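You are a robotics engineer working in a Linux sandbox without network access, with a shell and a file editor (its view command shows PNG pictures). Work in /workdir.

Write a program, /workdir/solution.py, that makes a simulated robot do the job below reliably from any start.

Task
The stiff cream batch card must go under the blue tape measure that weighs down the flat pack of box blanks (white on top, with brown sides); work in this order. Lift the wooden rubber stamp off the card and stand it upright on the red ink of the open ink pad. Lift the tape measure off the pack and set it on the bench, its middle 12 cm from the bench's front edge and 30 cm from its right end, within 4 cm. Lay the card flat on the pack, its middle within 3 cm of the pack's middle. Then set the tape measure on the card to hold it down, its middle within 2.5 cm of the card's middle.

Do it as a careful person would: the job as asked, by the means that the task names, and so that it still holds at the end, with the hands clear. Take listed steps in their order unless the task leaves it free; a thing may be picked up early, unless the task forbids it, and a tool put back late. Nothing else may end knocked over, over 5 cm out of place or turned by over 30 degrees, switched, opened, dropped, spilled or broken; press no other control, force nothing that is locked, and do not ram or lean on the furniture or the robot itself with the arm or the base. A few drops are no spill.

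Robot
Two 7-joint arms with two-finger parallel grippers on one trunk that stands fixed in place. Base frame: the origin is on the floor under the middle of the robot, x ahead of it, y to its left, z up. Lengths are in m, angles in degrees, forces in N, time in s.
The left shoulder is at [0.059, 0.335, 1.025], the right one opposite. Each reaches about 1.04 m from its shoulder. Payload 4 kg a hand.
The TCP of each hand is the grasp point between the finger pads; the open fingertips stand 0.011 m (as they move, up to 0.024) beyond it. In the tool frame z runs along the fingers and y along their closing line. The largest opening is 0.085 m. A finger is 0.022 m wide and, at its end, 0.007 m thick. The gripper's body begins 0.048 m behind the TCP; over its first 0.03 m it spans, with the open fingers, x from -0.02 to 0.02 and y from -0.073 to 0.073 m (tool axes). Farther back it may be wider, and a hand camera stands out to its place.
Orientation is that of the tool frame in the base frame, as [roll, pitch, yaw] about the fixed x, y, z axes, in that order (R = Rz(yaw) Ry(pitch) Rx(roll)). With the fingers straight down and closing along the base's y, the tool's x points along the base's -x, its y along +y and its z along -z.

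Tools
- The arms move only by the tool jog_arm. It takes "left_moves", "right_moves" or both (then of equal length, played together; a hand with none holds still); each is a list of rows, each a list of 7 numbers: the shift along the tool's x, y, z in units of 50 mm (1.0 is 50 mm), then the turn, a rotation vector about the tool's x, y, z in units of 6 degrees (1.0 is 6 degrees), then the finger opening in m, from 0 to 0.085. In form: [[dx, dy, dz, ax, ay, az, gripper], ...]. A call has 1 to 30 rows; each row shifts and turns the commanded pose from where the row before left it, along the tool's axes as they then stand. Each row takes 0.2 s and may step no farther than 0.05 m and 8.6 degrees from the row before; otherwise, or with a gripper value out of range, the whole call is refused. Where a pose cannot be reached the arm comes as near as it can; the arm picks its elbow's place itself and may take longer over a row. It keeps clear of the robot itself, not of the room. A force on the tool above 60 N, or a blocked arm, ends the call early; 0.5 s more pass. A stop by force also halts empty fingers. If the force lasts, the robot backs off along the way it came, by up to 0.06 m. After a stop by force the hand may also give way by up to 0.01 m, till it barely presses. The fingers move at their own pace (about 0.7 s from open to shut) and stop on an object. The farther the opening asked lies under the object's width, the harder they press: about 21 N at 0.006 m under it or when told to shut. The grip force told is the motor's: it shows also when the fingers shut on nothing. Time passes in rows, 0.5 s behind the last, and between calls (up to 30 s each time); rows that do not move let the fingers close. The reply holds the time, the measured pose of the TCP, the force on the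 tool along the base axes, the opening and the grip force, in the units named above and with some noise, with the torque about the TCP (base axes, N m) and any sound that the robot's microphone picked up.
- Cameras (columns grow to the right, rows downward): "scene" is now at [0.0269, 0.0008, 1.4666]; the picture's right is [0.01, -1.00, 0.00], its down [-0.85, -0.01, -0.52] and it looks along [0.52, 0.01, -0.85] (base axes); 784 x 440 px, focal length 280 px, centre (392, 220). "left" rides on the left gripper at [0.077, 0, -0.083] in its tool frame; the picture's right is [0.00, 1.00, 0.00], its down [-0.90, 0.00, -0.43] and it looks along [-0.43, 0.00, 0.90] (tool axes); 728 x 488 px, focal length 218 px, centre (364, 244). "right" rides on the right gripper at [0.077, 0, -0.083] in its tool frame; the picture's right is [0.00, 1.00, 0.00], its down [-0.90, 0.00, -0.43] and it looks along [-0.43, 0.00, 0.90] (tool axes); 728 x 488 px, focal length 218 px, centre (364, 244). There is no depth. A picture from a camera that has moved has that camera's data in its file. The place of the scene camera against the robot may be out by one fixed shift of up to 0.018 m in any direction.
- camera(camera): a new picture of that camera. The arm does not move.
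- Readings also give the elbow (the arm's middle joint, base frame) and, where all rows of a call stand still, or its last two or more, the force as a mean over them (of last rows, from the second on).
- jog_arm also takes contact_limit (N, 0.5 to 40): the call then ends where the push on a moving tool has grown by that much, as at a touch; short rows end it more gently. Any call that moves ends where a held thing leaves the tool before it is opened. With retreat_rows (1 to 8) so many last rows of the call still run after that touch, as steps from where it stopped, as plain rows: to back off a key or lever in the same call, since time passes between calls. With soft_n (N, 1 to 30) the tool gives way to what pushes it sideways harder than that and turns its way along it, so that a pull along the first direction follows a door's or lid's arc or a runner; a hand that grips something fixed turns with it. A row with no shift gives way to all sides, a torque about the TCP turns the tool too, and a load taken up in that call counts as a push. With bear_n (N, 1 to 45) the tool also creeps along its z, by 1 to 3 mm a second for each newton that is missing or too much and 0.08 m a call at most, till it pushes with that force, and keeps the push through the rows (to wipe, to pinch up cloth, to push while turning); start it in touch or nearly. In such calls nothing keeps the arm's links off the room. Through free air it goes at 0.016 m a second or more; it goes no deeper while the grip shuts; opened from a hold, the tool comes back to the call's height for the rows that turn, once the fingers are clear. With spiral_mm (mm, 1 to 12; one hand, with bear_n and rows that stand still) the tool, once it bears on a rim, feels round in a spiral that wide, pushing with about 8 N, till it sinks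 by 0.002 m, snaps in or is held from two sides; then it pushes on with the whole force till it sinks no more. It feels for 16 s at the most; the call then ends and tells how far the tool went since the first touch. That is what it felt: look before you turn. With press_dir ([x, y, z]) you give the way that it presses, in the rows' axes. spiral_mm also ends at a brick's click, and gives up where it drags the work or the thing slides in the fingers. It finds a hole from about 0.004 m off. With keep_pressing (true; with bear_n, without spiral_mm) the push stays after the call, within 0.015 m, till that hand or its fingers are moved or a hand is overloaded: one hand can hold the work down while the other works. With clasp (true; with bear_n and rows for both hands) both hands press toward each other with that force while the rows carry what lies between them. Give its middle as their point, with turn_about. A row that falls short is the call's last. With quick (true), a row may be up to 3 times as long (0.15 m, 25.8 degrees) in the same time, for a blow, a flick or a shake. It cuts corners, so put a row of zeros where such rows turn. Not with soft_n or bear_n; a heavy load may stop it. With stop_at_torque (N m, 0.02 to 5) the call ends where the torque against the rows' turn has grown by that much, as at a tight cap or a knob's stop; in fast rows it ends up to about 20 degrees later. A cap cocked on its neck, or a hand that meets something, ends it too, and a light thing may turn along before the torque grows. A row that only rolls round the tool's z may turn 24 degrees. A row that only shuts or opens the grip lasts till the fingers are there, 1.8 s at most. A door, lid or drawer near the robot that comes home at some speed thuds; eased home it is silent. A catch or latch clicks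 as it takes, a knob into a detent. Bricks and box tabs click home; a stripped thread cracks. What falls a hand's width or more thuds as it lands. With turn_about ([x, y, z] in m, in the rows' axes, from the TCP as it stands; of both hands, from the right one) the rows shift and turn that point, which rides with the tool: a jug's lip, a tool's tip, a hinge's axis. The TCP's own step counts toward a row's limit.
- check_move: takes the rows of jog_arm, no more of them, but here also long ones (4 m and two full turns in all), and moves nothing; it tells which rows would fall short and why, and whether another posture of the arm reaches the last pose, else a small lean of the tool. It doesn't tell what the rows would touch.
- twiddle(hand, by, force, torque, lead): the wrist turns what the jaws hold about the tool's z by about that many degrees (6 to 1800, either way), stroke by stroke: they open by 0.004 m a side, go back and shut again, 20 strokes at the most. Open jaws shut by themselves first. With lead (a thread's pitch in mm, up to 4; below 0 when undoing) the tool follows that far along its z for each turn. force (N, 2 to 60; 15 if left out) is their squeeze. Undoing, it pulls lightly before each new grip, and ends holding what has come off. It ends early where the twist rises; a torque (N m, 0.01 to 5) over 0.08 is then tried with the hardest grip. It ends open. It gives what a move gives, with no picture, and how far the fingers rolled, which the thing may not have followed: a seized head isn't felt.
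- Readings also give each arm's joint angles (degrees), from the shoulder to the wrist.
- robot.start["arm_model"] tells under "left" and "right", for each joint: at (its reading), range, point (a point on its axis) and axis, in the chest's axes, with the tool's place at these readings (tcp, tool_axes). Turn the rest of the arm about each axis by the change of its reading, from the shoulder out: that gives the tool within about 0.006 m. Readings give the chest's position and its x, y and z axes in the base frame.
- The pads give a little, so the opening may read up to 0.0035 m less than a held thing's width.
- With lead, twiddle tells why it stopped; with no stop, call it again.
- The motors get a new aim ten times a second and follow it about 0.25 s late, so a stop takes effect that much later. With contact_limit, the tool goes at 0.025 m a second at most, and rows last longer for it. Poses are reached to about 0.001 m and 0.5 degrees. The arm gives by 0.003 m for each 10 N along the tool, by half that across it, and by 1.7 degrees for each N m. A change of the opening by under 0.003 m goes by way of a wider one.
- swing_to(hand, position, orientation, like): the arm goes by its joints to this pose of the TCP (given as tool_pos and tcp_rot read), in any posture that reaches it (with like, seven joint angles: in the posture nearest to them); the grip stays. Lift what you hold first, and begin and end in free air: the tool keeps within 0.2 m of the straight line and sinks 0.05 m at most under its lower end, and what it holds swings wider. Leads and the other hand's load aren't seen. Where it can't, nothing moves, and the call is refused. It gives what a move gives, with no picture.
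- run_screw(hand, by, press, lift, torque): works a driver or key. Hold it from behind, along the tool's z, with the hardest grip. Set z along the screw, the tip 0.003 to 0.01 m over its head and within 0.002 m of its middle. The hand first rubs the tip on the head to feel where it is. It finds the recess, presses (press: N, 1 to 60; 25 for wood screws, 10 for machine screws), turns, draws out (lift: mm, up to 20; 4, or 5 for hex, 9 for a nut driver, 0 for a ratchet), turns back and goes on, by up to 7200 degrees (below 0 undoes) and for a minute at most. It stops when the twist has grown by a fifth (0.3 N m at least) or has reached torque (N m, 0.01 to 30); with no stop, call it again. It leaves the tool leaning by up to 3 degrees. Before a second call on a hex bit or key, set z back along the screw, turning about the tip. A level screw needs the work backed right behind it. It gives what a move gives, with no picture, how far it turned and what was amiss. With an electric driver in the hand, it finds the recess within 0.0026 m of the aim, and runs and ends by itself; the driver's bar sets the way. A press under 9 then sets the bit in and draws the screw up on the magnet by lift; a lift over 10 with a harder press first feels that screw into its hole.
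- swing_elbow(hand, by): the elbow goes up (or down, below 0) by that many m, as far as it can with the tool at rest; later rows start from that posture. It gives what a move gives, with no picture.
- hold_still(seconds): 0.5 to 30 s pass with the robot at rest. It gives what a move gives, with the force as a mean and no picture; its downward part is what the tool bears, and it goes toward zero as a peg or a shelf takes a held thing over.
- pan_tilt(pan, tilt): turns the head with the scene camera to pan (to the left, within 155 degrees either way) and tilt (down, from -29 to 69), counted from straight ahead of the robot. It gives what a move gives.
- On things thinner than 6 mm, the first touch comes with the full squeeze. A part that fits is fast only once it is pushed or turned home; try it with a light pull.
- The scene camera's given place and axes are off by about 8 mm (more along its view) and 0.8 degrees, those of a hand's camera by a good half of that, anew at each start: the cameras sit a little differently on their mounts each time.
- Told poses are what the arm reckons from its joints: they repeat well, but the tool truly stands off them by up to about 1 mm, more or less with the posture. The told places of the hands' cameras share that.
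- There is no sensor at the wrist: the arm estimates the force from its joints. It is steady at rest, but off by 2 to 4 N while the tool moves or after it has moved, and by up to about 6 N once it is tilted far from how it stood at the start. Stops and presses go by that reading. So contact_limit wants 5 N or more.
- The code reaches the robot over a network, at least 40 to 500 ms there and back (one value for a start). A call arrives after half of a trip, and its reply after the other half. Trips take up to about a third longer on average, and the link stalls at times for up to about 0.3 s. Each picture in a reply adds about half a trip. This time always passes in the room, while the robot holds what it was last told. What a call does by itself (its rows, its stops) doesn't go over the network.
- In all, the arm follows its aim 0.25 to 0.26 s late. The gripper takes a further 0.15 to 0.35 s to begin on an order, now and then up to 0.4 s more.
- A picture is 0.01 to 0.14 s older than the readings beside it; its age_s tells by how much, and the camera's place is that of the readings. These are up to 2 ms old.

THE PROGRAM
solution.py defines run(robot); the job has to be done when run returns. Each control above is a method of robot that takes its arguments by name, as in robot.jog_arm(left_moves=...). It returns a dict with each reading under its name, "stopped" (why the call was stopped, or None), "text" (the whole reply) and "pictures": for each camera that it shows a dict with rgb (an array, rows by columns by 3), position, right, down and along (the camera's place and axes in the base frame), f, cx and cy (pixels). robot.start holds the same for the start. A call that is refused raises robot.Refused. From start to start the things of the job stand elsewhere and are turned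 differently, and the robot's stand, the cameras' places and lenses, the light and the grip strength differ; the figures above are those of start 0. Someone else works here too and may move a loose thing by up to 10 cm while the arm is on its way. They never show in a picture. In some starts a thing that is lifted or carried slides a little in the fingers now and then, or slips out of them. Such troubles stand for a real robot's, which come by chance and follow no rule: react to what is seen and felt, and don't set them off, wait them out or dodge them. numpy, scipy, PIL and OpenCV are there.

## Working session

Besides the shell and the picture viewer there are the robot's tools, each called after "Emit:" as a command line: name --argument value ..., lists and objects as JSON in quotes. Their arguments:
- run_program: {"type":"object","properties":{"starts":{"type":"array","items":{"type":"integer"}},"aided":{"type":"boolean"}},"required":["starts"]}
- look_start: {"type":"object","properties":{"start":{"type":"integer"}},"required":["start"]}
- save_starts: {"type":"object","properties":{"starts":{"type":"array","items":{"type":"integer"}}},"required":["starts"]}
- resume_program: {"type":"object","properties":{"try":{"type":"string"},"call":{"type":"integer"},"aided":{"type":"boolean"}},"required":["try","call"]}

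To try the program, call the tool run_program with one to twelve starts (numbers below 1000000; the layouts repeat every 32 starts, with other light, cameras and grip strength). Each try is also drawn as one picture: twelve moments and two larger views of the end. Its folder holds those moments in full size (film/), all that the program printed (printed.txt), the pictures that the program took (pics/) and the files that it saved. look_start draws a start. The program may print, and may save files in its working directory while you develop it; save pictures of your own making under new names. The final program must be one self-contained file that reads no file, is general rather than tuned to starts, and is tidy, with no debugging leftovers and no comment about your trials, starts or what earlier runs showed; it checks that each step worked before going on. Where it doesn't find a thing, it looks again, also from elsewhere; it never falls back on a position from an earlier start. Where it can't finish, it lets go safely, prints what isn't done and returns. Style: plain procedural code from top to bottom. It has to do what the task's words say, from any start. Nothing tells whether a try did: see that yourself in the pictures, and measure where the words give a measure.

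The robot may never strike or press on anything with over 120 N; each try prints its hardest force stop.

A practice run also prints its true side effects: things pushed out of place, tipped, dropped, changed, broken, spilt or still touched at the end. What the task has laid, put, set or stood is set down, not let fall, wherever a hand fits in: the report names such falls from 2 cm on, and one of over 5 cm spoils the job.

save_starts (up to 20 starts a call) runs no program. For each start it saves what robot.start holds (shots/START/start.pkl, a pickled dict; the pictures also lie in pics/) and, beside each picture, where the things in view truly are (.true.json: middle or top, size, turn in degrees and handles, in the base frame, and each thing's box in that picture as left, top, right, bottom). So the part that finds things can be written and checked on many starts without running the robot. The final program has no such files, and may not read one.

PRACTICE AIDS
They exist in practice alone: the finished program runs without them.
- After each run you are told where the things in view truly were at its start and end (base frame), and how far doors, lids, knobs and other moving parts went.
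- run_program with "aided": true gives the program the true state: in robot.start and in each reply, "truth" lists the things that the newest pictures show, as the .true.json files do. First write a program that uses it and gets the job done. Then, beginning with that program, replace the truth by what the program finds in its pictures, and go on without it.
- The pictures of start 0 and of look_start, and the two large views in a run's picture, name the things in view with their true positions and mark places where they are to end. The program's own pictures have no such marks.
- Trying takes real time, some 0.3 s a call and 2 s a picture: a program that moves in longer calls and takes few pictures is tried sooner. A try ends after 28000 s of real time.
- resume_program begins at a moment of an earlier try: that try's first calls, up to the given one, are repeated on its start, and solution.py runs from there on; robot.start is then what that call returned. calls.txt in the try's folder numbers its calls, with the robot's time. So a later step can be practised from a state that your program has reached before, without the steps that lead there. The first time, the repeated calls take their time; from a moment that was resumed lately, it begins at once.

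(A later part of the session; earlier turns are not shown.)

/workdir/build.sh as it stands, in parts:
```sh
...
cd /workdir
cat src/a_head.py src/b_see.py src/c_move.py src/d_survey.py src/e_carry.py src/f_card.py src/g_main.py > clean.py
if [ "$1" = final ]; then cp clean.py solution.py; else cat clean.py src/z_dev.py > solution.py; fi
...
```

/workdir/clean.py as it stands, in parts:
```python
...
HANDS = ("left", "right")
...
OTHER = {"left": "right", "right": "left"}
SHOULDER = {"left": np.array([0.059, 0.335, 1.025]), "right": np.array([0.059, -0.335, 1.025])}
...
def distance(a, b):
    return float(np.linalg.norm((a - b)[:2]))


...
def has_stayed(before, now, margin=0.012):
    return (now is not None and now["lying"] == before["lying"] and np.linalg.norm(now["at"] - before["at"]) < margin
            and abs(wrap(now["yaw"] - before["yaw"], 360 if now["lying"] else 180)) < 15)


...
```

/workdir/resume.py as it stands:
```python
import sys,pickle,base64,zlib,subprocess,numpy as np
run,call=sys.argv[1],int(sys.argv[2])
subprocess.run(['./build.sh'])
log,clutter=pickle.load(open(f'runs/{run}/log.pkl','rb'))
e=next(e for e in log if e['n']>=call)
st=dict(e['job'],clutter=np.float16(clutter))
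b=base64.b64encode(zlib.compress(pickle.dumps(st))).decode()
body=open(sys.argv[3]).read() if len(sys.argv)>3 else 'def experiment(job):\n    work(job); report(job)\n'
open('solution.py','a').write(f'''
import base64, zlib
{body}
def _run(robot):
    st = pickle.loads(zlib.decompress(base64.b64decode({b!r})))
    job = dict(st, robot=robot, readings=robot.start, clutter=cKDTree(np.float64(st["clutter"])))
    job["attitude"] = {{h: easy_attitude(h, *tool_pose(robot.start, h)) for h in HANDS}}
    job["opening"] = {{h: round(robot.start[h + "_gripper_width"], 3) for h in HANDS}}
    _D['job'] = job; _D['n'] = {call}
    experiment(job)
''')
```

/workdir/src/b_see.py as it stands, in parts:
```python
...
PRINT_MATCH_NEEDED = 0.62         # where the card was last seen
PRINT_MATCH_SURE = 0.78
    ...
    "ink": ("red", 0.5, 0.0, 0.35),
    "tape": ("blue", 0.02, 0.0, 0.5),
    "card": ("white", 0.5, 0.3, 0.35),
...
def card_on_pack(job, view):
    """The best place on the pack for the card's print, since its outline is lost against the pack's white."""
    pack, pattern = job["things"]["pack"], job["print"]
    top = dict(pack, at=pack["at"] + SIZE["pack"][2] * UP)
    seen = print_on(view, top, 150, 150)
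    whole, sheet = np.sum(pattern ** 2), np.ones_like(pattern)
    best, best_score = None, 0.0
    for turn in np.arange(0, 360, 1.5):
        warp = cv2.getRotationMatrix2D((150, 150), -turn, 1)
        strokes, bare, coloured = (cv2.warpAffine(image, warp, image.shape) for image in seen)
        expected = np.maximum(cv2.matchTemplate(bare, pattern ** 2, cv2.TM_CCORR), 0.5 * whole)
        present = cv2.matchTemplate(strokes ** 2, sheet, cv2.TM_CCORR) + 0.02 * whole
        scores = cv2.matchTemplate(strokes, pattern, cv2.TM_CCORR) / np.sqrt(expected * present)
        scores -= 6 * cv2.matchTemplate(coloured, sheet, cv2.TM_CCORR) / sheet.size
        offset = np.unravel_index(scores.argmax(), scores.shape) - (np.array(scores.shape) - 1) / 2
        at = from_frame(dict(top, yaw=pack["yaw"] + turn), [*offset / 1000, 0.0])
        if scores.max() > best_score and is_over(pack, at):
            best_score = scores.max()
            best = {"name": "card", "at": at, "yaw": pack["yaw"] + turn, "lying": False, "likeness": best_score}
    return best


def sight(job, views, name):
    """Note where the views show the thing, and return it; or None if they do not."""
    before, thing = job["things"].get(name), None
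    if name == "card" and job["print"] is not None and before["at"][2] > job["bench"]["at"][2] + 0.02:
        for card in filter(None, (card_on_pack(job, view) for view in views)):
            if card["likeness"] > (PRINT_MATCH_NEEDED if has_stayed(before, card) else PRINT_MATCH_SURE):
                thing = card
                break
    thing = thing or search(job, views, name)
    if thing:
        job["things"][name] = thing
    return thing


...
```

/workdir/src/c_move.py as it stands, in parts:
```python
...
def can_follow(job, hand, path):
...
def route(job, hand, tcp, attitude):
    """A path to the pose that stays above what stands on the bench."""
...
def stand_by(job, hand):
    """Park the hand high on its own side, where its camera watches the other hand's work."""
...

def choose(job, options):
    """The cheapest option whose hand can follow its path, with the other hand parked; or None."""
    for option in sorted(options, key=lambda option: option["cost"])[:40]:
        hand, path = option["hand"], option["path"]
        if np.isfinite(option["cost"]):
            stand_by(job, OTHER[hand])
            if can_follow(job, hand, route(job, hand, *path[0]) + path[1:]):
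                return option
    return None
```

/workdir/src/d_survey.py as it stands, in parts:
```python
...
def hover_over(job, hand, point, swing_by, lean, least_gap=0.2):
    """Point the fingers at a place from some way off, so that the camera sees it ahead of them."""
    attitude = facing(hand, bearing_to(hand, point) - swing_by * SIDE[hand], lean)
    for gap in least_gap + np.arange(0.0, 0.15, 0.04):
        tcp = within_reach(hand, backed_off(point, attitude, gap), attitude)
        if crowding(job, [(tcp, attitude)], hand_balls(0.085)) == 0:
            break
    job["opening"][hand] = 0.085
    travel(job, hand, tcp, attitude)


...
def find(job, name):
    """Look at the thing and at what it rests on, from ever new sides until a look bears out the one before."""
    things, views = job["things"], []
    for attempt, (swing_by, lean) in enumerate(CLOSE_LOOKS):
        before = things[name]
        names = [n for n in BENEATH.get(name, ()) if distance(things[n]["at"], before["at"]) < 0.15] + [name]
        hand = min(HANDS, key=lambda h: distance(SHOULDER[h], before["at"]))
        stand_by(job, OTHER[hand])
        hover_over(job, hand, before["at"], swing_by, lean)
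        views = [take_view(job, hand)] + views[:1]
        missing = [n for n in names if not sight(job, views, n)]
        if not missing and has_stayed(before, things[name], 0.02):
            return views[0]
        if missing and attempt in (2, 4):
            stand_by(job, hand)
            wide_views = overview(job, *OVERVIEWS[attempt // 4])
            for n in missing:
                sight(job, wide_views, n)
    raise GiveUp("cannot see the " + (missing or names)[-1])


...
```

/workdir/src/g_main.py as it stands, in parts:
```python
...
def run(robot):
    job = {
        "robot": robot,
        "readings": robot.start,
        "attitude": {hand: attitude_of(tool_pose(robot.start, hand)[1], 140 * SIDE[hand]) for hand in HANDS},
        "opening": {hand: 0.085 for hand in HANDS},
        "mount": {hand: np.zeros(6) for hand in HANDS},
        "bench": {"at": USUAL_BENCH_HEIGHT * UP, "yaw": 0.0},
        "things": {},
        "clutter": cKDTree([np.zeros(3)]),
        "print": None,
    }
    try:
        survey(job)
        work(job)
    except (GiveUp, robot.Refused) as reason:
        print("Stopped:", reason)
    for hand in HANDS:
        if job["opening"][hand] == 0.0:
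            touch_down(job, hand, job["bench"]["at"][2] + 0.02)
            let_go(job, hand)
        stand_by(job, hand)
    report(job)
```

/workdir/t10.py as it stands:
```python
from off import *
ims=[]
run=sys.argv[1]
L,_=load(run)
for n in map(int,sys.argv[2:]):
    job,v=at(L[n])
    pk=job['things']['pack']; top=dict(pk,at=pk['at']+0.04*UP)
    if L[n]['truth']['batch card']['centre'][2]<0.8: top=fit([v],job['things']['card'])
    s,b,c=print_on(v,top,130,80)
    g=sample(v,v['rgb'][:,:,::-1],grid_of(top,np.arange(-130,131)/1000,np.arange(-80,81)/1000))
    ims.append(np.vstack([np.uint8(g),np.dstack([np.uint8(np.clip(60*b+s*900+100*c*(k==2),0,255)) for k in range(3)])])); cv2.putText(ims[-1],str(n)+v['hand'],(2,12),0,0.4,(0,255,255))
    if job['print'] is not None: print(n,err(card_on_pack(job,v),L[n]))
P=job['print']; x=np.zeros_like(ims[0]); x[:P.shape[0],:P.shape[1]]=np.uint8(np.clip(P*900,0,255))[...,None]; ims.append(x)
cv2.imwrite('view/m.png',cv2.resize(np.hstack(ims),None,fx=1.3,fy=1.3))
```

Emit:
resume_program --try "015_start47" --call 94 --aided true

```text
start 47: the program ran to its end; ended at 251 s after 25 calls; force stops 0; side effects: none; picture: runs/016_start47/film.png
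truly, at the start (base frame, m): rubber stamp middle [0.59, -0.03, 0.82], turned -90.0 degrees; pad top [0.679, -0.353, 0.794], turned -172.0 degrees; tape measure middle [0.65, 0.21, 0.853], turned -90.0 degrees; checking bench top top [0.64, 0.3, 0.78], turned -90.0 degrees; batch card middle [0.59, -0.03, 0.78], turned -90.0 degrees; pack of box blanks middle [0.65, 0.25, 0.8], turned 0.0 degrees; sample box flap middle [0.817, 0.13, 0.876], turned to -0.0 degrees (shut 0.0, open 150.0); ink pad middle [0.684, -0.389, 0.788], turned -172.0 degrees; empty bulb box middle [0.82, 0.21, 0.828], turned -90.0 degrees; empty bulb box flap middle [0.863, 0.21, 0.901], turned to 125.0 degrees (shut 0.0, open 150.0); sample box middle [0.82, 0.13, 0.828], turned -90.0 degrees; empty bulb box middle [0.82, 0.29, 0.828], turned -90.0 degrees; empty bulb box flap middle [0.863, 0.29, 0.901], turned to 125.0 degrees (shut 0.0, open 150.0)
truly, at the end (base frame, m): rubber stamp middle [0.682, -0.346, 0.833], turned -172.0 degrees; pad top [0.679, -0.353, 0.794], turned -172.0 degrees; tape measure middle [0.622, -0.257, 0.813], turned -150.0 degrees; checking bench top top [0.64, 0.3, 0.78], turned -90.0 degrees; batch card middle [0.651, 0.196, 0.82], turned -90.0 degrees; pack of box blanks middle [0.65, 0.25, 0.8], turned 0.0 degrees; sample box flap middle [0.817, 0.13, 0.876], turned to -0.0 degrees (shut 0.0, open 150.0); empty bulb box middle [0.82, 0.21, 0.828], turned -90.0 degrees; sample box middle [0.82, 0.13, 0.828], turned -90.0 degrees; empty bulb box middle [0.82, 0.29, 0.828], turned -90.0 degrees; empty bulb box flap middle [0.863, 0.21, 0.901], turned to 125.0 degrees (shut 0.0, open 150.0); empty bulb box flap middle [0.863, 0.29, 0.901], turned to 125.0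 degrees (shut 0.0, open 150.0); light bulb middle [0.819, 0.477, 0.83], turned -70.0 degrees; marker pen middle [0.918, 0.0, 0.789], turned -107.0 degrees; light bulb middle [0.819, 0.539, 0.83], turned -90.0 degrees
truly, parts that move: sample box flap turns from 0 (shut) to 150 (open) degrees: -0 at the start, -0 to -0 on the way, -0 at the end; empty bulb box flap turns from 0 (shut) to 150 (open) degrees: 125 at the start, 125 to 125 on the way, 125 at the end; empty bulb box flap turns from 0 (shut) to 150 (open) degrees: 125 at the start, 125 to 125 on the way, 125 at the end; empty bulb box flap turns from 0 (shut) to 150 (open) degrees: 125 at the start, 125 to 125 on the way, 125 at the end; print button slides from 0 (shut) to 4 (open) mm: -0 at the start, -0 to -0 on the way, -0 at the end; voltage dial turns from 0 (shut) to 120 (open) degrees: 60 at the start, 60 to 60 on the way, 60 at the end
left 0.2 20 96 0.88 [-0.067  0.014  0.188] 0.32 err [-11  17] 12 0.85
left 0.14 20 98 0.89 [-0.047  0.01   0.13 ] 0.46 err [-3  2] -2 0.83
left 0.1 20 100 0.82 [-0.034  0.006  0.095] 0.88 err [-2  1] 0 0.81
left 0.07 20 102 0.85 [-0.023  0.006  0.066] 0.85 err [-2  2] 0 0.82
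left 0.1 35 104 0.84 [-0.057  0.012  0.082] 0.73 err [-1  1] 0 0.82
left 0.07 35 106 0.75 [-0.038  0.009  0.057] 0.9 err [-1  1] 0 0.84
right 0.2 20 109 0.73 [-0.049 -0.047  0.188] 0.95 err [-1  1] 0 0.86
right 0.14 20 111 0.69 [-0.035 -0.032  0.133] 0.92 err [-2  0] 0 0.87
right 0.1 20 113 0.7 [-0.026 -0.024  0.093] 0.92 err [-2  0] 0 0.87
right 0.07 20 115 0.61 [-0.017 -0.016  0.067] 0.92 err [-2  0] 0 0.89
right 0.1 35 117 0.63 [-0.042 -0.039  0.081] 0.93 err [-2  0] 0 0.85
right 0.07 35 119 0.58 [-0.03  -0.026  0.057] 0.92 err [-3  0] 0 0.88
0 steps [119 251s] END cpu 14
```

```bash
cd /workdir; f(){ awk -v a=$2 -v b=$3 '{n=substr($1,2)+0; if(n>=a&&n<=b)print}' runs/$1/trace.txt | grep -v 'sight pack' | cut -c1-140; }; f 015_start40 61 69; echo; f 015_start44 68 77;  f 015_start44 100 107; echo; f 015_start46 62 71;  f 015_start46 109 116; echo; f 015_start50 102 109; echo; f 015_start40 130 156 | grep -E 'truth|choose|sight tape'
```

```text
[61 122s]    choose right 1.72 [-180.   -8.    0.] [-180.   -8.    0.]
[64 125s]    sight card 2 [ 0.591 -0.082  0.777] 90 L=0.92 err [ 1 -2] 0
[66 129s]    truth batch  [ 0.547 -0.131  0.78 ] yaw -91.0 d [-43 -51   0] tilt 0
[67 129s]    sight card 2 [ 0.549 -0.133  0.777] 89 L=0.95 err [ 2 -2] 0
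[69 132s]    sight card right [ 0.547 -0.132  0.777] 90 L=0.96 err [ 0 -1] 1
[69 132s] STEP push_card_to_edge

[69 138s]    sight card 2 [ 0.59  -0.077  0.781] 90 L=0.96 err [0 3] 0
[71 144s]    touch [ 0.6461 -0.0764  0.7973] [1.4, -0.3, 1.0] 0.0706
[73 150s] STOPPED stopped in row 3 (right hand): the held thing left the tool; the commanded pose is now the measured one
[77 156s]    truth batch  [ 0.513 -0.081  0.78 ] yaw -89.0 d [-77  -1   0] tilt 0
[77 156s]    sight card right [ 0.512 -0.079  0.781] 91 L=0.95 err [-1  2] 0
[77 156s] STEP lift_card_onto_pack
[100 222s]    choose left 2.05 [90.  0.  0.] [90.  0.  0.]
[103 227s]    sight card 2 [0.701 0.2   0.821] 269 L=0.83 err [53 54] -1
[105 233s]    sight card left [0.647 0.146 0.821] 90 L=0.90 err [-1  0] 0
[107 238s]    sight card 2 [0.646 0.145 0.821] 90 L=0.88 err [-2 -1] 0
[107 238s] STEP push_card_onto_pack

[62 133s]    choose left 1.89 [180. -16.   0.] [180. -16.   0.]
[65 136s]    sight card 2 [0.59  0.02  0.779] 90 L=0.98 err [0 0] 0
[67 140s]    truth batch  [0.538 0.08  0.78 ] yaw -89.0 d [-52  60   0] tilt 0
[68 140s]    sight card 2 [0.538 0.08  0.779] 90 L=0.99 err [0 0] -1
[71 145s]    sight card left [0.538 0.079 0.779] 90 L=1.00 err [ 0 -1] -1
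[71 145s] STEP push_card_to_edge
[109 225s]    choose left 1.79 [90.  0.  0.] [90.  0.  0.]
[112 232s]    sight card 2 [0.665 0.342 0.819] 357 L=0.79 err [14 95] 87
[114 238s]    sight card left [0.651 0.246 0.819] 89 L=0.93 err [ 0 -1] -1
[116 242s]    sight card 2 [0.651 0.246 0.819] 90 L=0.91 err [ 0 -1] -0
[116 242s] STEP push_card_onto_pack

[102 222s]    choose left 2.07 [90.  0.  0.] [90.  0.  0.]
[105 227s]    sight card 2 [0.705 0.206 0.82 ] 272 L=0.81 err [55 58] 2
[107 233s]    sight card left [0.65  0.149 0.82 ] 90 L=0.92 err [0 1] 0
[109 238s]    sight card 2 [0.65  0.148 0.82 ] 90 L=0.92 err [0 0] 0
[109 238s] STEP push_card_onto_pack

[136 272s]    truth tape m [ 0.615 -0.207  0.813] yaw -143.0 d [-4 95  0] tilt 1
[136 272s]    sight tape right [ 0.616 -0.209  0.777] 36 L=0.86 err [ 1 -2] -1
[138 275s]    sight tape 2 [ 0.615 -0.208  0.777] 38 L=0.84 err [ 0 -1] 1
[139 275s]    choose right 2.57 [-142.  -30.    0.] [-120.  -30.    0.]
[141 278s]    sight tape right [ 0.615 -0.209  0.777] 37 L=0.86 err [ 0 -2] 0
[144 280s]    sight tape 2 [ 0.615 -0.208  0.777] 37 L=0.80 err [ 0 -1] 0
[153 303s]    truth tape m [ 0.62  -0.046  0.813] yaw -135.0 d [  5 161   0] tilt 1
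[153 303s]    sight tape left [ 0.62  -0.048  0.777] 45 L=0.83 err [ 0 -2] -0
[156 310s]    sight tape 2 [ 0.619 -0.047  0.777] 46 L=0.81 err [-1 -1] 1
```

```bash
cd /workdir; for a in "015_start44 102 103" "015_start46 111 112" "015_start50 104 105"; do python t10.py $a; cp view/m.png view/m_${a:9:2}.png; done; python -c "
import cv2,numpy as np
cv2.imwrite('view/m.png',np.hstack([cv2.imread(f'view/m_{k}.png')[:,:420] for k in (44,46,50)]))"
```

```text
102 card 0.83 [53 54] -1
103 card 0.48 [-3 -1] 0
111 card 0.79 [14 95] 87
112 card 0.85 [0 0] -0
104 card 0.81 [55 58] 2
105 card 0.43 [0 1] 0
```

View /workdir/view/m.png

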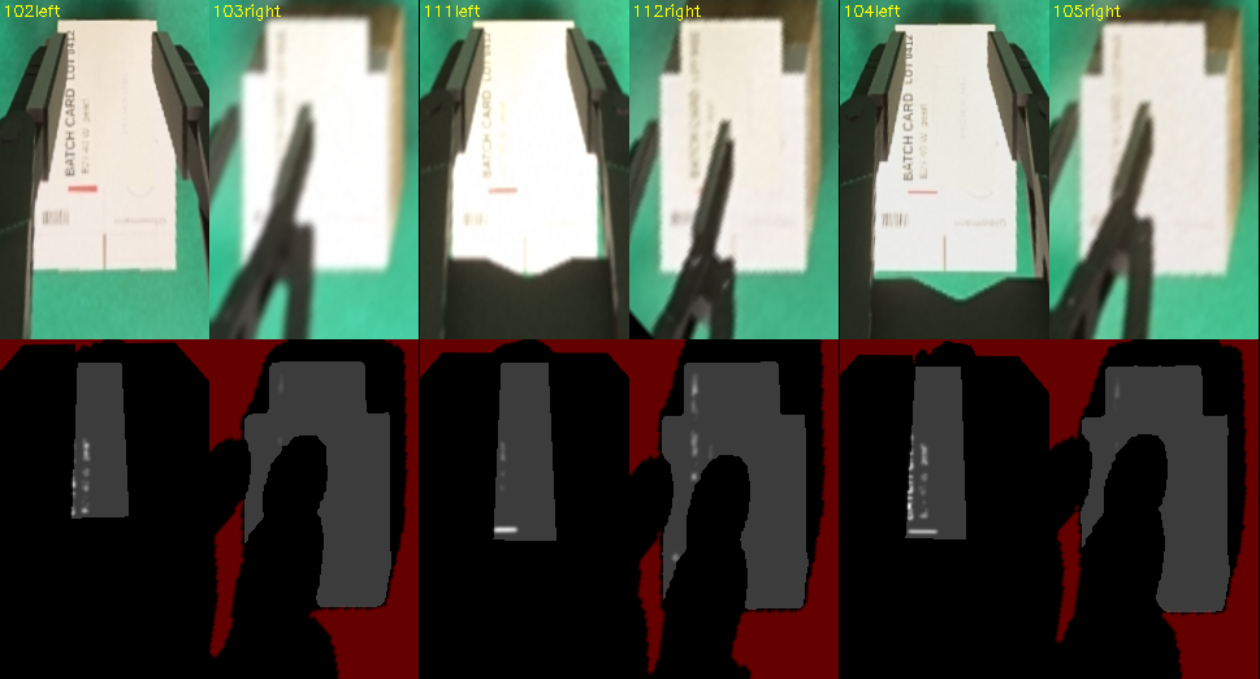

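```bash
cd /workdir; python - <<'E'
p='src/b_see.py'; s=open(p).read()
s=s.replace('"tape": ("blue", 0.02, 0.0, 0.5)','"tape": ("blue", 0.008, 0.0, 0.5)')
s=s.replace('''        scores -= 6 * cv2''','''        scores *= np.minimum(2 * cv2.matchTemplate(bare, sheet, cv2.TM_CCORR) / sheet.size, 1.0)
        scores -= 6 * cv2''')
s=s.replace('''    if name == "card" and job["print"] is not None and before["at"][2] > job["bench"]["at"][2] + 0.02:
        for card in filter(None, (card_on_pack(job, view) for view in views)):
            if card["likeness"] > (PRINT_MATCH_NEEDED if has_stayed(before, card) else PRINT_MATCH_SURE):
                thing = card
                break
''','''    if name == "card" and card_is_lifted(job):
        matches = [card for card in (card_on_pack(job, view) for view in views) if card
                   and card["likeness"] > (PRINT_MATCH_NEEDED if has_stayed(before, card) else PRINT_MATCH_SURE)]
        thing = max(matches, key=lambda card: card["likeness"], default=None)
''')
s=s.replace('''def sight(job''','''def card_is_lifted(job):
    return job["print"] is not None and job["things"]["card"]["at"][2] > job["bench"]["at"][2] + 0.02


def sight(job''')
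open(p,'w').write(s)
p='src/c_move.py'; s=open(p).read()
old=s[s.index("def choose"):]
new='''def choose(job, options):
    """The cheapest option whose hand can follow its path, with the other hand parked; or None.

    A way that has been tried before at the same place costs more.
    """
    def cost(option):
        tcp, attitude = option["path"][1]
        return option["cost"] + sum(distance(tcp, tried_tcp) < 0.012 and np.abs(attitude - tried_attitude).max() < 15
                                    for tried_tcp, tried_attitude in job["tried"])

    for option in sorted(options, key=cost)[:40]:
        hand, path = option["hand"], option["path"]
        if np.isfinite(option["cost"]):
            stand_by(job, OTHER[hand])
            if can_follow(job, hand, route(job, hand, *path[0]) + path[1:]):
                job["tried"].append(path[1])
                return option
    return None


'''
s=s.replace(old,new)
open(p,'w').write(s)
p='src/d_survey.py'; s=open(p).read()
s=s.replace('''        hand = min(HANDS, key=lambda h: distance(SHOULDER[h], before["at"]))
        stand_by(job, OTHER[hand])
        hover_over(job, hand, before["at"], swing_by, lean)
''','''        hand = sorted(HANDS, key=lambda h: distance(SHOULDER[h], before["at"]))[attempt in (3, 5)]
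        reading_print = "card" in names and card_is_lifted(job)
        stand_by(job, OTHER[hand])
        hover_over(job, hand, before["at"], swing_by, lean, 0.12 if reading_print else 0.2)
''')
s=s.replace("for gap in least_gap + np.arange(0.0, 0.15, 0.04):","for gap in np.arange(least_gap, 0.35, 0.02):")
open(p,'w').write(s)
p='src/g_main.py'; s=open(p).read()
s=s.replace('''        "print": None,
''','''        "print": None,
        "tried": [],
''')
open(p,'w').write(s)
s=open('resume.py').read().replace("robot=robot, readings","tried=[], robot=robot, readings"); open('resume.py','w').write(s)
E
./build.sh; for a in "015_start44 102 103" "015_start46 111 112" "015_start50 104 105" "009_start7 184 186 188 196"; do python t10.py $a; done
```

```text
1315 clean.py
102 card 0.72 [-14   7] -1
103 card 0.48 [-3 -1] 0
111 card 0.62 [-3  7] 16
112 card 0.85 [0 0] -0
104 card 0.77 [-2  1] 2
105 card 0.43 [0 1] 0
184 card 0.85 [2 2] -1
186 card 0.76 [2 1] -1
188 card 0.87 [1 2] -1
196 card 0.89 [1 1] -1
```

Emit:
run_program --starts '[41,47,52,53,54,55,56,57,58,59]' --aided true

```text
start 41: the program ran to its end; ended at 419 s after 224 calls; force stops 0; side effects: bulb tray was pushed out of place; blank pack was pushed out of place; picture: runs/017_start41/film.png
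truly, at the start (base frame, m): rubber stamp middle [0.64, -0.08, 0.82], turned -90.0 degrees; pad top [0.884, -0.248, 0.794], turned -50.0 degrees; tape measure middle [0.7, 0.16, 0.853], turned -90.0 degrees; checking bench top top [0.69, 0.25, 0.78], turned -90.0 degrees; batch card middle [0.64, -0.08, 0.78], turned -90.0 degrees; pack of box blanks middle [0.7, 0.2, 0.8], turned 0.0 degrees
truly, at the end (base frame, m): rubber stamp middle [0.885, -0.248, 0.833], turned -50.0 degrees; pad top [0.884, -0.248, 0.794], turned -50.0 degrees; tape measure middle [0.8, 0.317, 0.813], turned -11.0 degrees; checking bench top top [0.69, 0.25, 0.78], turned -90.0 degrees; batch card middle [0.864, 0.393, 0.82], turned -131.0 degrees; pack of box blanks middle [0.863, 0.406, 0.8], turned -41.0 degrees
truly, parts that move: sample box flap turns from 0 (shut) to 150 (open) degrees: -0 at the start, -0 to -0 on the way, -0 at the end; empty bulb box flap turns from 0 (shut) to 150 (open) degrees: 125 at the start, 125 to 125 on the way, 125 at the end; empty bulb box flap turns from 0 (shut) to 150 (open) degrees: 125 at the start, 125 to 125 on the way, 125 at the end; empty bulb box flap turns from 0 (shut) to 150 (open) degrees: 125 at the start, 125 to 125 on the way, 125 at the end; print button slides from 0 (shut) to 4 (open) mm: -0 at the start, -0 to -0 on the way, -0 at the end; printer lid turns from 0 (shut) to 100 (open) degrees: -0 at the start, -0 to -0 on the way, -0 at the end
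Stopped: could not set tape aside
Not done: the card on the pack; the tape measure on the card.
13 steps [224 419s] END cpu 34

start 47: the program ran to its end; ended at 381 s after 168 calls; force stops 0; side effects: empty box tipped; empty box was pushed out of place; picture: runs/017_start47/film.png
truly, at the start (base frame, m): rubber stamp middle [0.59, -0.03, 0.82], turned -90.0 degrees; pad top [0.679, -0.353, 0.794], turned -172.0 degrees; tape measure middle [0.65, 0.21, 0.853], turned -90.0 degrees; checking bench top top [0.64, 0.3, 0.78], turned -90.0 degrees; batch card middle [0.59, -0.03, 0.78], turned -90.0 degrees; pack of box blanks middle [0.65, 0.25, 0.8], turned 0.0 degrees; sample box flap middle [0.817, 0.13, 0.876], turned to -0.0 degrees (shut 0.0, open 150.0); ink pad middle [0.684, -0.389, 0.788], turned -172.0 degrees; empty bulb box middle [0.82, 0.21, 0.828], turned -90.0 degrees; empty bulb box flap middle [0.863, 0.21, 0.901], turned to 125.0 degrees (shut 0.0, open 150.0); sample box middle [0.82, 0.13, 0.828], turned -90.0 degrees; empty bulb box middle [0.82, 0.29, 0.828], turned -90.0 degrees; empty bulb box flap middle [0.863, 0.29, 0.901], turned to 125.0 degrees (shut 0.0, open 150.0)
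truly, at the end (base frame, m): rubber stamp middle [0.685, -0.352, 0.833], turned -172.0 degrees; pad top [0.679, -0.353, 0.794], turned -172.0 degrees; tape measure middle [0.962, 0.283, 0.82], turned -110.0 degrees; batch card middle [0.652, 0.234, 0.82], turned -90.0 degrees; pack of box blanks middle [0.65, 0.25, 0.8], turned 0.0 degrees; ink pad middle [0.684, -0.389, 0.788], turned -172.0 degrees; light bulb middle [0.819, 0.477, 0.83], turned -70.0 degrees; light bulb middle [0.819, 0.539, 0.83], turned -90.0 degrees
truly, parts that move: sample box flap turns from 0 (shut) to 150 (open) degrees: -0 at the start, -0 to -0 on the way, -0 at the end; empty bulb box flap turns from 0 (shut) to 150 (open) degrees: 125 at the start, 125 to 125 on the way, 125 at the end; empty bulb box flap turns from 0 (shut) to 150 (open) degrees: 125 at the start, 125 to 125 on the way, 125 at the end; empty bulb box flap turns from 0 (shut) to 150 (open) degrees: 125 at the start, 125 to 125 on the way, 125 at the end; print button slides from 0 (shut) to 4 (open) mm: -0 at the start, -0 to -0 on the way, -0 at the end; voltage dial turns from 0 (shut) to 120 (open) degrees: 60 at the start, 60 to 60 on the way, 60 at the end; empty bulb box flap turns from 0 (shut) to 150 (open) degrees: 123.1 at the start, 123.1 to 123.1 on the way, 123.1 at the end; tester's switch turns from 0 (shut) to 90 (open) degrees: 0 at the start, 0 to 0 on the way, 0 at the end
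Stopped: cannot see the tape
Not done: the card on the pack; the tape measure on the card.
6 steps [168 380s] END cpu 33

start 52: the program ran to its end; ended at 337 s after 142 calls; force stops 0; side effects: none; picture: runs/017_start52/film.png
truly, at the start (base frame, m): rubber stamp middle [0.64, -0.08, 0.82], turned -90.0 degrees; pad top [0.83, -0.228, 0.794], turned 3.0 degrees; tape measure middle [0.7, 0.16, 0.853], turned -90.0 degrees; batch card middle [0.64, -0.08, 0.78], turned -90.0 degrees; pack of box blanks middle [0.7, 0.2, 0.8], turned 0.0 degrees
truly, at the end (base frame, m): rubber stamp middle [0.831, -0.229, 0.833], turned -177.0 degrees; pad top [0.83, -0.228, 0.794], turned 3.0 degrees; tape measure middle [0.701, 0.183, 0.854], turned -61.0 degrees; checking bench top top [0.69, 0.25, 0.78], turned -90.0 degrees; batch card middle [0.7, 0.186, 0.82], turned -90.0 degrees; pack of box blanks middle [0.7, 0.2, 0.8], turned 0.0 degrees
truly, parts that move: sample box flap turns from 0 (shut) to 150 (open) degrees: -0 at the start, -0 to -0 on the way, -0 at the end; empty bulb box flap turns from 0 (shut) to 150 (open) degrees: 125 at the start, 125 to 125 on the way, 125 at the end; empty bulb box flap turns from 0 (shut) to 150 (open) degrees: 125 at the start, 125 to 125 on the way, 125 at the end; print button slides from 0 (shut) to 4 (open) mm: -0 at the start, -0 to -0 on the way, -0 at the end; empty bulb box flap turns from 0 (shut) to 150 (open) degrees: 125 at the start, 125 to 125 on the way, 125 at the end; voltage dial turns from 0 (shut) to 120 (open) degrees: 60 at the start, 60 to 60 on the way, 60 at the end
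Done.
6 steps [142 337s] END cpu 30

start 53: the program ran to its end; ended at 301 s after 148 calls; force stops 0; side effects: none; picture: runs/017_start53/film.png
truly, at the start (base frame, m): rubber stamp middle [0.54, -0.03, 0.82], turned -90.0 degrees; pad top [0.661, -0.181, 0.794], turned -61.0 degrees; tape measure middle [0.6, 0.21, 0.853], turned -90.0 degrees; checking bench top top [0.59, 0.3, 0.78], turned -90.0 degrees; batch card middle [0.54, -0.03, 0.78], turned -90.0 degrees; pack of box blanks middle [0.6, 0.25, 0.8], turned 0.0 degrees; ink pad middle [0.693, -0.163, 0.788], turned -61.0 degrees; sample box flap middle [0.767, 0.13, 0.876], turned to -0.0 degrees (shut 0.0, open 150.0)
truly, at the end (base frame, m): rubber stamp middle [0.664, -0.181, 0.833], turned -56.0 degrees; pad top [0.661, -0.181, 0.794], turned -61.0 degrees; tape measure middle [0.604, 0.232, 0.854], turned -120.0 degrees; checking bench top top [0.59, 0.3, 0.78], turned -90.0 degrees; batch card middle [0.601, 0.231, 0.82], turned -90.0 degrees; pack of box blanks middle [0.6, 0.25, 0.8], turned 0.0 degrees; light bulb middle [0.769, 0.477, 0.83], turned -70.0 degrees; light bulb middle [0.769, 0.539, 0.83], turned -90.0 degrees; empty bulb box flap middle [0.813, 0.29, 0.901], turned to 125.0 degrees (shut 0.0, open 150.0); empty bulb box middle [0.77, 0.29, 0.828], turned -90.0 degrees; sponge middle [0.78, -0.38, 0.796]; light bulb middle [0.769, 0.601, 0.83], turned -110.0 degrees; ink pad middle [0.693, -0.163, 0.788], turned -61.0 degrees; empty bulb box flap middle [0.813, 0.21, 0.901], turned to 125.0 degrees (shut 0.0, open 150.0); empty bulb box middle [0.77, 0.21, 0.828], turned -90.0 degrees
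truly, parts that move: sample box flap turns from 0 (shut) to 150 (open) degrees: -0 at the start, -0 to -0 on the way, -0 at the end; empty bulb box flap turns from 0 (shut) to 150 (open) degrees: 125 at the start, 125 to 125 on the way, 125 at the end; empty bulb box flap turns from 0 (shut) to 150 (open) degrees: 125 at the start, 125 to 125 on the way, 125 at the end; empty bulb box flap turns from 0 (shut) to 150 (open) degrees: 125 at the start, 125 to 125 on the way, 125 at the end; print button slides from 0 (shut) to 4 (open) mm: -0 at the start, -0 to -0 on the way, -0 at the end
Done.
6 steps [148 301s] END cpu 32

start 54: the program ran to its end; ended at 310 s after 142 calls; force stops 0; side effects: none; picture: runs/017_start54/film.png
truly, at the start (base frame, m): rubber stamp middle [0.64, 0.02, 0.82], turned -90.0 degrees; pad top [0.775, -0.058, 0.794], turned -146.0 degrees; tape measure middle [0.7, 0.26, 0.853], turned -90.0 degrees; batch card middle [0.64, 0.02, 0.78], turned -90.0 degrees; pack of box blanks middle [0.7, 0.3, 0.8], turned 0.0 degrees
truly, at the end (base frame, m): rubber stamp middle [0.778, -0.057, 0.833], turned -144.0 degrees; pad top [0.775, -0.058, 0.794], turned -146.0 degrees; tape measure middle [0.7, 0.28, 0.854], turned -60.0 degrees; checking bench top top [0.69, 0.35, 0.78], turned -90.0 degrees; batch card middle [0.699, 0.282, 0.82], turned -90.0 degrees; pack of box blanks middle [0.7, 0.3, 0.8], turned 0.0 degrees
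truly, parts that move: sample box flap turns from 0 (shut) to 150 (open) degrees: -0 at the start, -0 to -0 on the way, -0 at the end; empty bulb box flap turns from 0 (shut) to 150 (open) degrees: 125 at the start, 125 to 125 on the way, 125 at the end; empty bulb box flap turns from 0 (shut) to 150 (open) degrees: 125 at the start, 125 to 125 on the way, 125 at the end; empty bulb box flap turns from 0 (shut) to 150 (open) degrees: 125 at the start, 125 to 125 on the way, 125 at the end; print button slides from 0 (shut) to 4 (open) mm: -0 at the start, -0 to -0 on the way, -0 at the end; voltage dial turns from 0 (shut) to 120 (open) degrees: 60 at the start, 60 to 60 on the way, 60 at the end
Done.
6 steps [142 310s] END cpu 30

start 55: the program ran to its end; ended at 324 s after 167 calls; force stops 0; side effects: blank pack was pushed out of place; picture: runs/017_start55/film.png
truly, at the start (base frame, m): rubber stamp middle [0.59, -0.03, 0.82], turned -90.0 degrees; pad top [0.794, -0.122, 0.794], turned -166.0 degrees; tape measure middle [0.65, 0.21, 0.853], turned -90.0 degrees; checking bench top top [0.64, 0.3, 0.78], turned -90.0 degrees; batch card middle [0.59, -0.03, 0.78], turned -90.0 degrees; pack of box blanks middle [0.65, 0.25, 0.8], turned 0.0 degrees; sample box flap middle [0.817, 0.13, 0.876], turned to -0.0 degrees (shut 0.0, open 150.0)
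truly, at the end (base frame, m): rubber stamp middle [0.791, -0.119, 0.833], turned -165.0 degrees; pad top [0.794, -0.122, 0.794], turned -166.0 degrees; tape measure middle [0.657, 0.333, 0.854], turned -116.0 degrees; checking bench top top [0.64, 0.3, 0.78], turned -90.0 degrees; batch card middle [0.661, 0.338, 0.82], turned -116.0 degrees; pack of box blanks middle [0.663, 0.35, 0.8], turned -24.0 degrees; light bulb middle [0.819, 0.477, 0.83], turned -70.0 degrees; light bulb middle [0.819, 0.539, 0.83], turned -90.0 degrees
truly, parts that move: sample box flap turns from 0 (shut) to 150 (open) degrees: -0 at the start, -0 to -0 on the way, -0 at the end; empty bulb box flap turns from 0 (shut) to 150 (open) degrees: 125 at the start, 125 to 125 on the way, 125 at the end; empty bulb box flap turns from 0 (shut) to 150 (open) degrees: 125 at the start, 125 to 125 on the way, 125 at the end; empty bulb box flap turns from 0 (shut) to 150 (open) degrees: 125 at the start, 125 to 125 on the way, 125 at the end; print button slides from 0 (shut) to 4 (open) mm: -0 at the start, -0 to -0 on the way, -0 at the end; spray bottle trigger turns from 0 (shut) to 20 (open) degrees: -0 at the start, -0 to -0 on the way, -0 at the end
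Done.
7 steps [167 324s] END cpu 41

start 56: the program ran to its end; ended at 366 s after 178 calls; force stops 0; side effects: none; picture: runs/017_start56/film.png
truly, at the start (base frame, m): rubber stamp middle [0.59, 0.02, 0.82], turned -90.0 degrees; pad top [0.779, -0.003, 0.794], turned 170.0 degrees; tape measure middle [0.65, 0.26, 0.853], turned -90.0 degrees; checking bench top top [0.64, 0.35, 0.78], turned -90.0 degrees; batch card middle [0.59, 0.02, 0.78], turned -90.0 degrees; pack of box blanks middle [0.65, 0.3, 0.8], turned 0.0 degrees; ink pad middle [0.773, -0.039, 0.788], turned 170.0 degrees
truly, at the end (base frame, m): rubber stamp middle [0.78, -0.003, 0.833], turned -10.0 degrees; pad top [0.779, -0.003, 0.794], turned 170.0 degrees; tape measure middle [0.652, 0.285, 0.854], turned -120.0 degrees; checking bench top top [0.64, 0.35, 0.78], turned -90.0 degrees; batch card middle [0.652, 0.282, 0.82], turned -91.0 degrees; pack of box blanks middle [0.65, 0.3, 0.8], turned 0.0 degrees; light bulb middle [0.819, 0.527, 0.83], turned -70.0 degrees; empty bulb box flap middle [0.863, 0.34, 0.901], turned to 125.0 degrees (shut 0.0, open 150.0); empty bulb box middle [0.82, 0.34, 0.828], turned -90.0 degrees
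truly, parts that move: sample box flap turns from 0 (shut) to 150 (open) degrees: -0 at the start, -0 to -0 on the way, -0 at the end; empty bulb box flap turns from 0 (shut) to 150 (open) degrees: 125 at the start, 125 to 125 on the way, 125 at the end; empty bulb box flap turns from 0 (shut) to 150 (open) degrees: 125 at the start, 125 to 125 on the way, 125 at the end; empty bulb box flap turns from 0 (shut) to 150 (open) degrees: 125 at the start, 125 to 125 on the way, 125 at the end; print button slides from 0 (shut) to 4 (open) mm: -0 at the start, -0 to -0 on the way, -0 at the end
Done.
8 steps [178 366s] END cpu 32

start 57: the program ran to its end; ended at 281 s after 141 calls; force stops 0; side effects: none; picture: runs/017_start57/film.png
truly, at the start (base frame, m): rubber stamp middle [0.64, -0.03, 0.82], turned -90.0 degrees; pad top [0.755, -0.095, 0.794], turned -119.0 degrees; tape measure middle [0.7, 0.21, 0.853], turned -90.0 degrees; checking bench top top [0.69, 0.3, 0.78], turned -90.0 degrees; batch card middle [0.64, -0.03, 0.78], turned -90.0 degrees; pack of box blanks middle [0.7, 0.25, 0.8], turned 0.0 degrees; sample box flap middle [0.867, 0.13, 0.876], turned to -0.0 degrees (shut 0.0, open 150.0); ink pad middle [0.787, -0.113, 0.788], turned -119.0 degrees
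truly, at the end (base frame, m): rubber stamp middle [0.756, -0.095, 0.833], turned -118.0 degrees; pad top [0.755, -0.095, 0.794], turned -119.0 degrees; tape measure middle [0.703, 0.23, 0.854], turned -31.0 degrees; checking bench top top [0.69, 0.3, 0.78], turned -90.0 degrees; batch card middle [0.702, 0.232, 0.82], turned -90.0 degrees; pack of box blanks middle [0.7, 0.25, 0.8], turned 0.0 degrees
truly, parts that move: sample box flap turns from 0 (shut) to 150 (open) degrees: -0 at the start, -0 to -0 on the way, -0 at the end; empty bulb box flap turns from 0 (shut) to 150 (open) degrees: 125 at the start, 125 to 125 on the way, 125 at the end; empty bulb box flap turns from 0 (shut) to 150 (open) degrees: 125 at the start, 125 to 125 on the way, 125 at the end; empty bulb box flap turns from 0 (shut) to 150 (open) degrees: 125 at the start, 125 to 125 on the way, 125 at the end; voltage dial turns from 0 (shut) to 120 (open) degrees: 60 at the start, 60 to 60 on the way, 60 at the end; print button slides from 0 (shut) to 4 (open) mm: -0 at the start, -0 to -0 on the way, -0 at the end
Done.
6 steps [141 281s] END cpu 31

start 58: the program ran to its end; ended at 333 s after 148 calls; force stops 0; side effects: none; picture: runs/017_start58/film.png
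truly, at the start (base frame, m): rubber stamp middle [0.54, -0.08, 0.82], turned -90.0 degrees; pad top [0.76, -0.238, 0.794], turned -165.0 degrees; tape measure middle [0.6, 0.16, 0.853], turned -90.0 degrees; checking bench top top [0.59, 0.25, 0.78], turned -90.0 degrees; batch card middle [0.54, -0.08, 0.78], turned -90.0 degrees; pack of box blanks middle [0.6, 0.2, 0.8], turned 0.0 degrees; ink pad middle [0.769, -0.273, 0.788], turned -165.0 degrees; sponge middle [0.78, -0.43, 0.796]
truly, at the end (base frame, m): rubber stamp middle [0.76, -0.238, 0.833], turned -165.0 degrees; pad top [0.76, -0.238, 0.794], turned -165.0 degrees; tape measure middle [0.599, 0.185, 0.854], turned -122.0 degrees; checking bench top top [0.59, 0.25, 0.78], turned -90.0 degrees; batch card middle [0.6, 0.183, 0.82], turned -90.0 degrees; pack of box blanks middle [0.6, 0.2, 0.8], turned 0.0 degrees; light bulb middle [0.769, 0.427, 0.83], turned -70.0 degrees; light bulb middle [0.769, 0.489, 0.83], turned -90.0 degrees; light bulb middle [0.769, 0.551, 0.83], turned -110.0 degrees; sponge middle [0.78, -0.43, 0.796]; empty bulb box flap middle [0.813, 0.24, 0.901], turned to 125.0 degrees (shut 0.0, open 150.0); light bulb middle [0.769, 0.613, 0.83], turned -130.0 degrees; empty bulb box middle [0.77, 0.24, 0.828], turned -90.0 degrees; bulb tray middle [0.8, 0.52, 0.795], turned -90.0 degrees; ink pad middle [0.769, -0.273, 0.788], turned -165.0 degrees
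truly, parts that move: sample box flap turns from 0 (shut) to 150 (open) degrees: -0 at the start, -0 to -0 on the way, -0 at the end; empty bulb box flap turns from 0 (shut) to 150 (open) degrees: 125 at the start, 125 to 125 on the way, 125 at the end; empty bulb box flap turns from 0 (shut) to 150 (open) degrees: 125 at the start, 125 to 125 on the way, 125 at the end; empty bulb box flap turns from 0 (shut) to 150 (open) degrees: 125 at the start, 125 to 125 on the way, 125 at the end; print button slides from 0 (shut) to 4 (open) mm: -0 at the start, -0 to -0 on the way, -0 at the end; spray bottle trigger turns from 0 (shut) to 20 (open) degrees: -0 at the start, -0 to -0 on the way, -0 at the end
Done.
6 steps [148 332s] END cpu 32

start 59: the program ran to its end; ended at 289 s after 139 calls; force stops 0; side effects: none; picture: runs/017_start59/film.png
truly, at the start (base frame, m): rubber stamp middle [0.59, -0.03, 0.82], turned -90.0 degrees; pad top [0.764, -0.168, 0.794], turned 86.0 degrees; tape measure middle [0.65, 0.21, 0.853], turned -90.0 degrees; checking bench top top [0.64, 0.3, 0.78], turned -90.0 degrees; batch card middle [0.59, -0.03, 0.78], turned -90.0 degrees; pack of box blanks middle [0.65, 0.25, 0.8], turned 0.0 degrees
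truly, at the end (base frame, m): rubber stamp middle [0.764, -0.167, 0.833], turned -93.0 degrees; pad top [0.764, -0.168, 0.794], turned 86.0 degrees; tape measure middle [0.65, 0.23, 0.854], turned -30.0 degrees; checking bench top top [0.64, 0.3, 0.78], turned -90.0 degrees; batch card middle [0.649, 0.231, 0.82], turned -90.0 degrees; pack of box blanks middle [0.65, 0.25, 0.8], turned 0.0 degrees; light bulb middle [0.819, 0.477, 0.83], turned -70.0 degrees; light bulb middle [0.819, 0.539, 0.83], turned -90.0 degrees
truly, parts that move: sample box flap turns from 0 (shut) to 150 (open) degrees: -0 at the start, -0 to -0 on the way, -0 at the end; empty bulb box flap turns from 0 (shut) to 150 (open) degrees: 125 at the start, 125 to 125 on the way, 125 at the end; empty bulb box flap turns from 0 (shut) to 150 (open) degrees: 125 at the start, 125 to 125 on the way, 125 at the end; print button slides from 0 (shut) to 4 (open) mm: -0 at the start, -0 to -0 on the way, -0 at the end; empty bulb box flap turns from 0 (shut) to 150 (open) degrees: 125 at the start, 125 to 125 on the way, 125 at the end; voltage dial turns from 0 (shut) to 120 (open) degrees: 60 at the start, 60 to 60 on the way, 60 at the end; spray bottle trigger turns from 0 (shut) to 20 (open) degrees: -0 at the start, -0 to -0 on the way, -0 at the end
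Done.
6 steps [139 289s] END cpu 31
```

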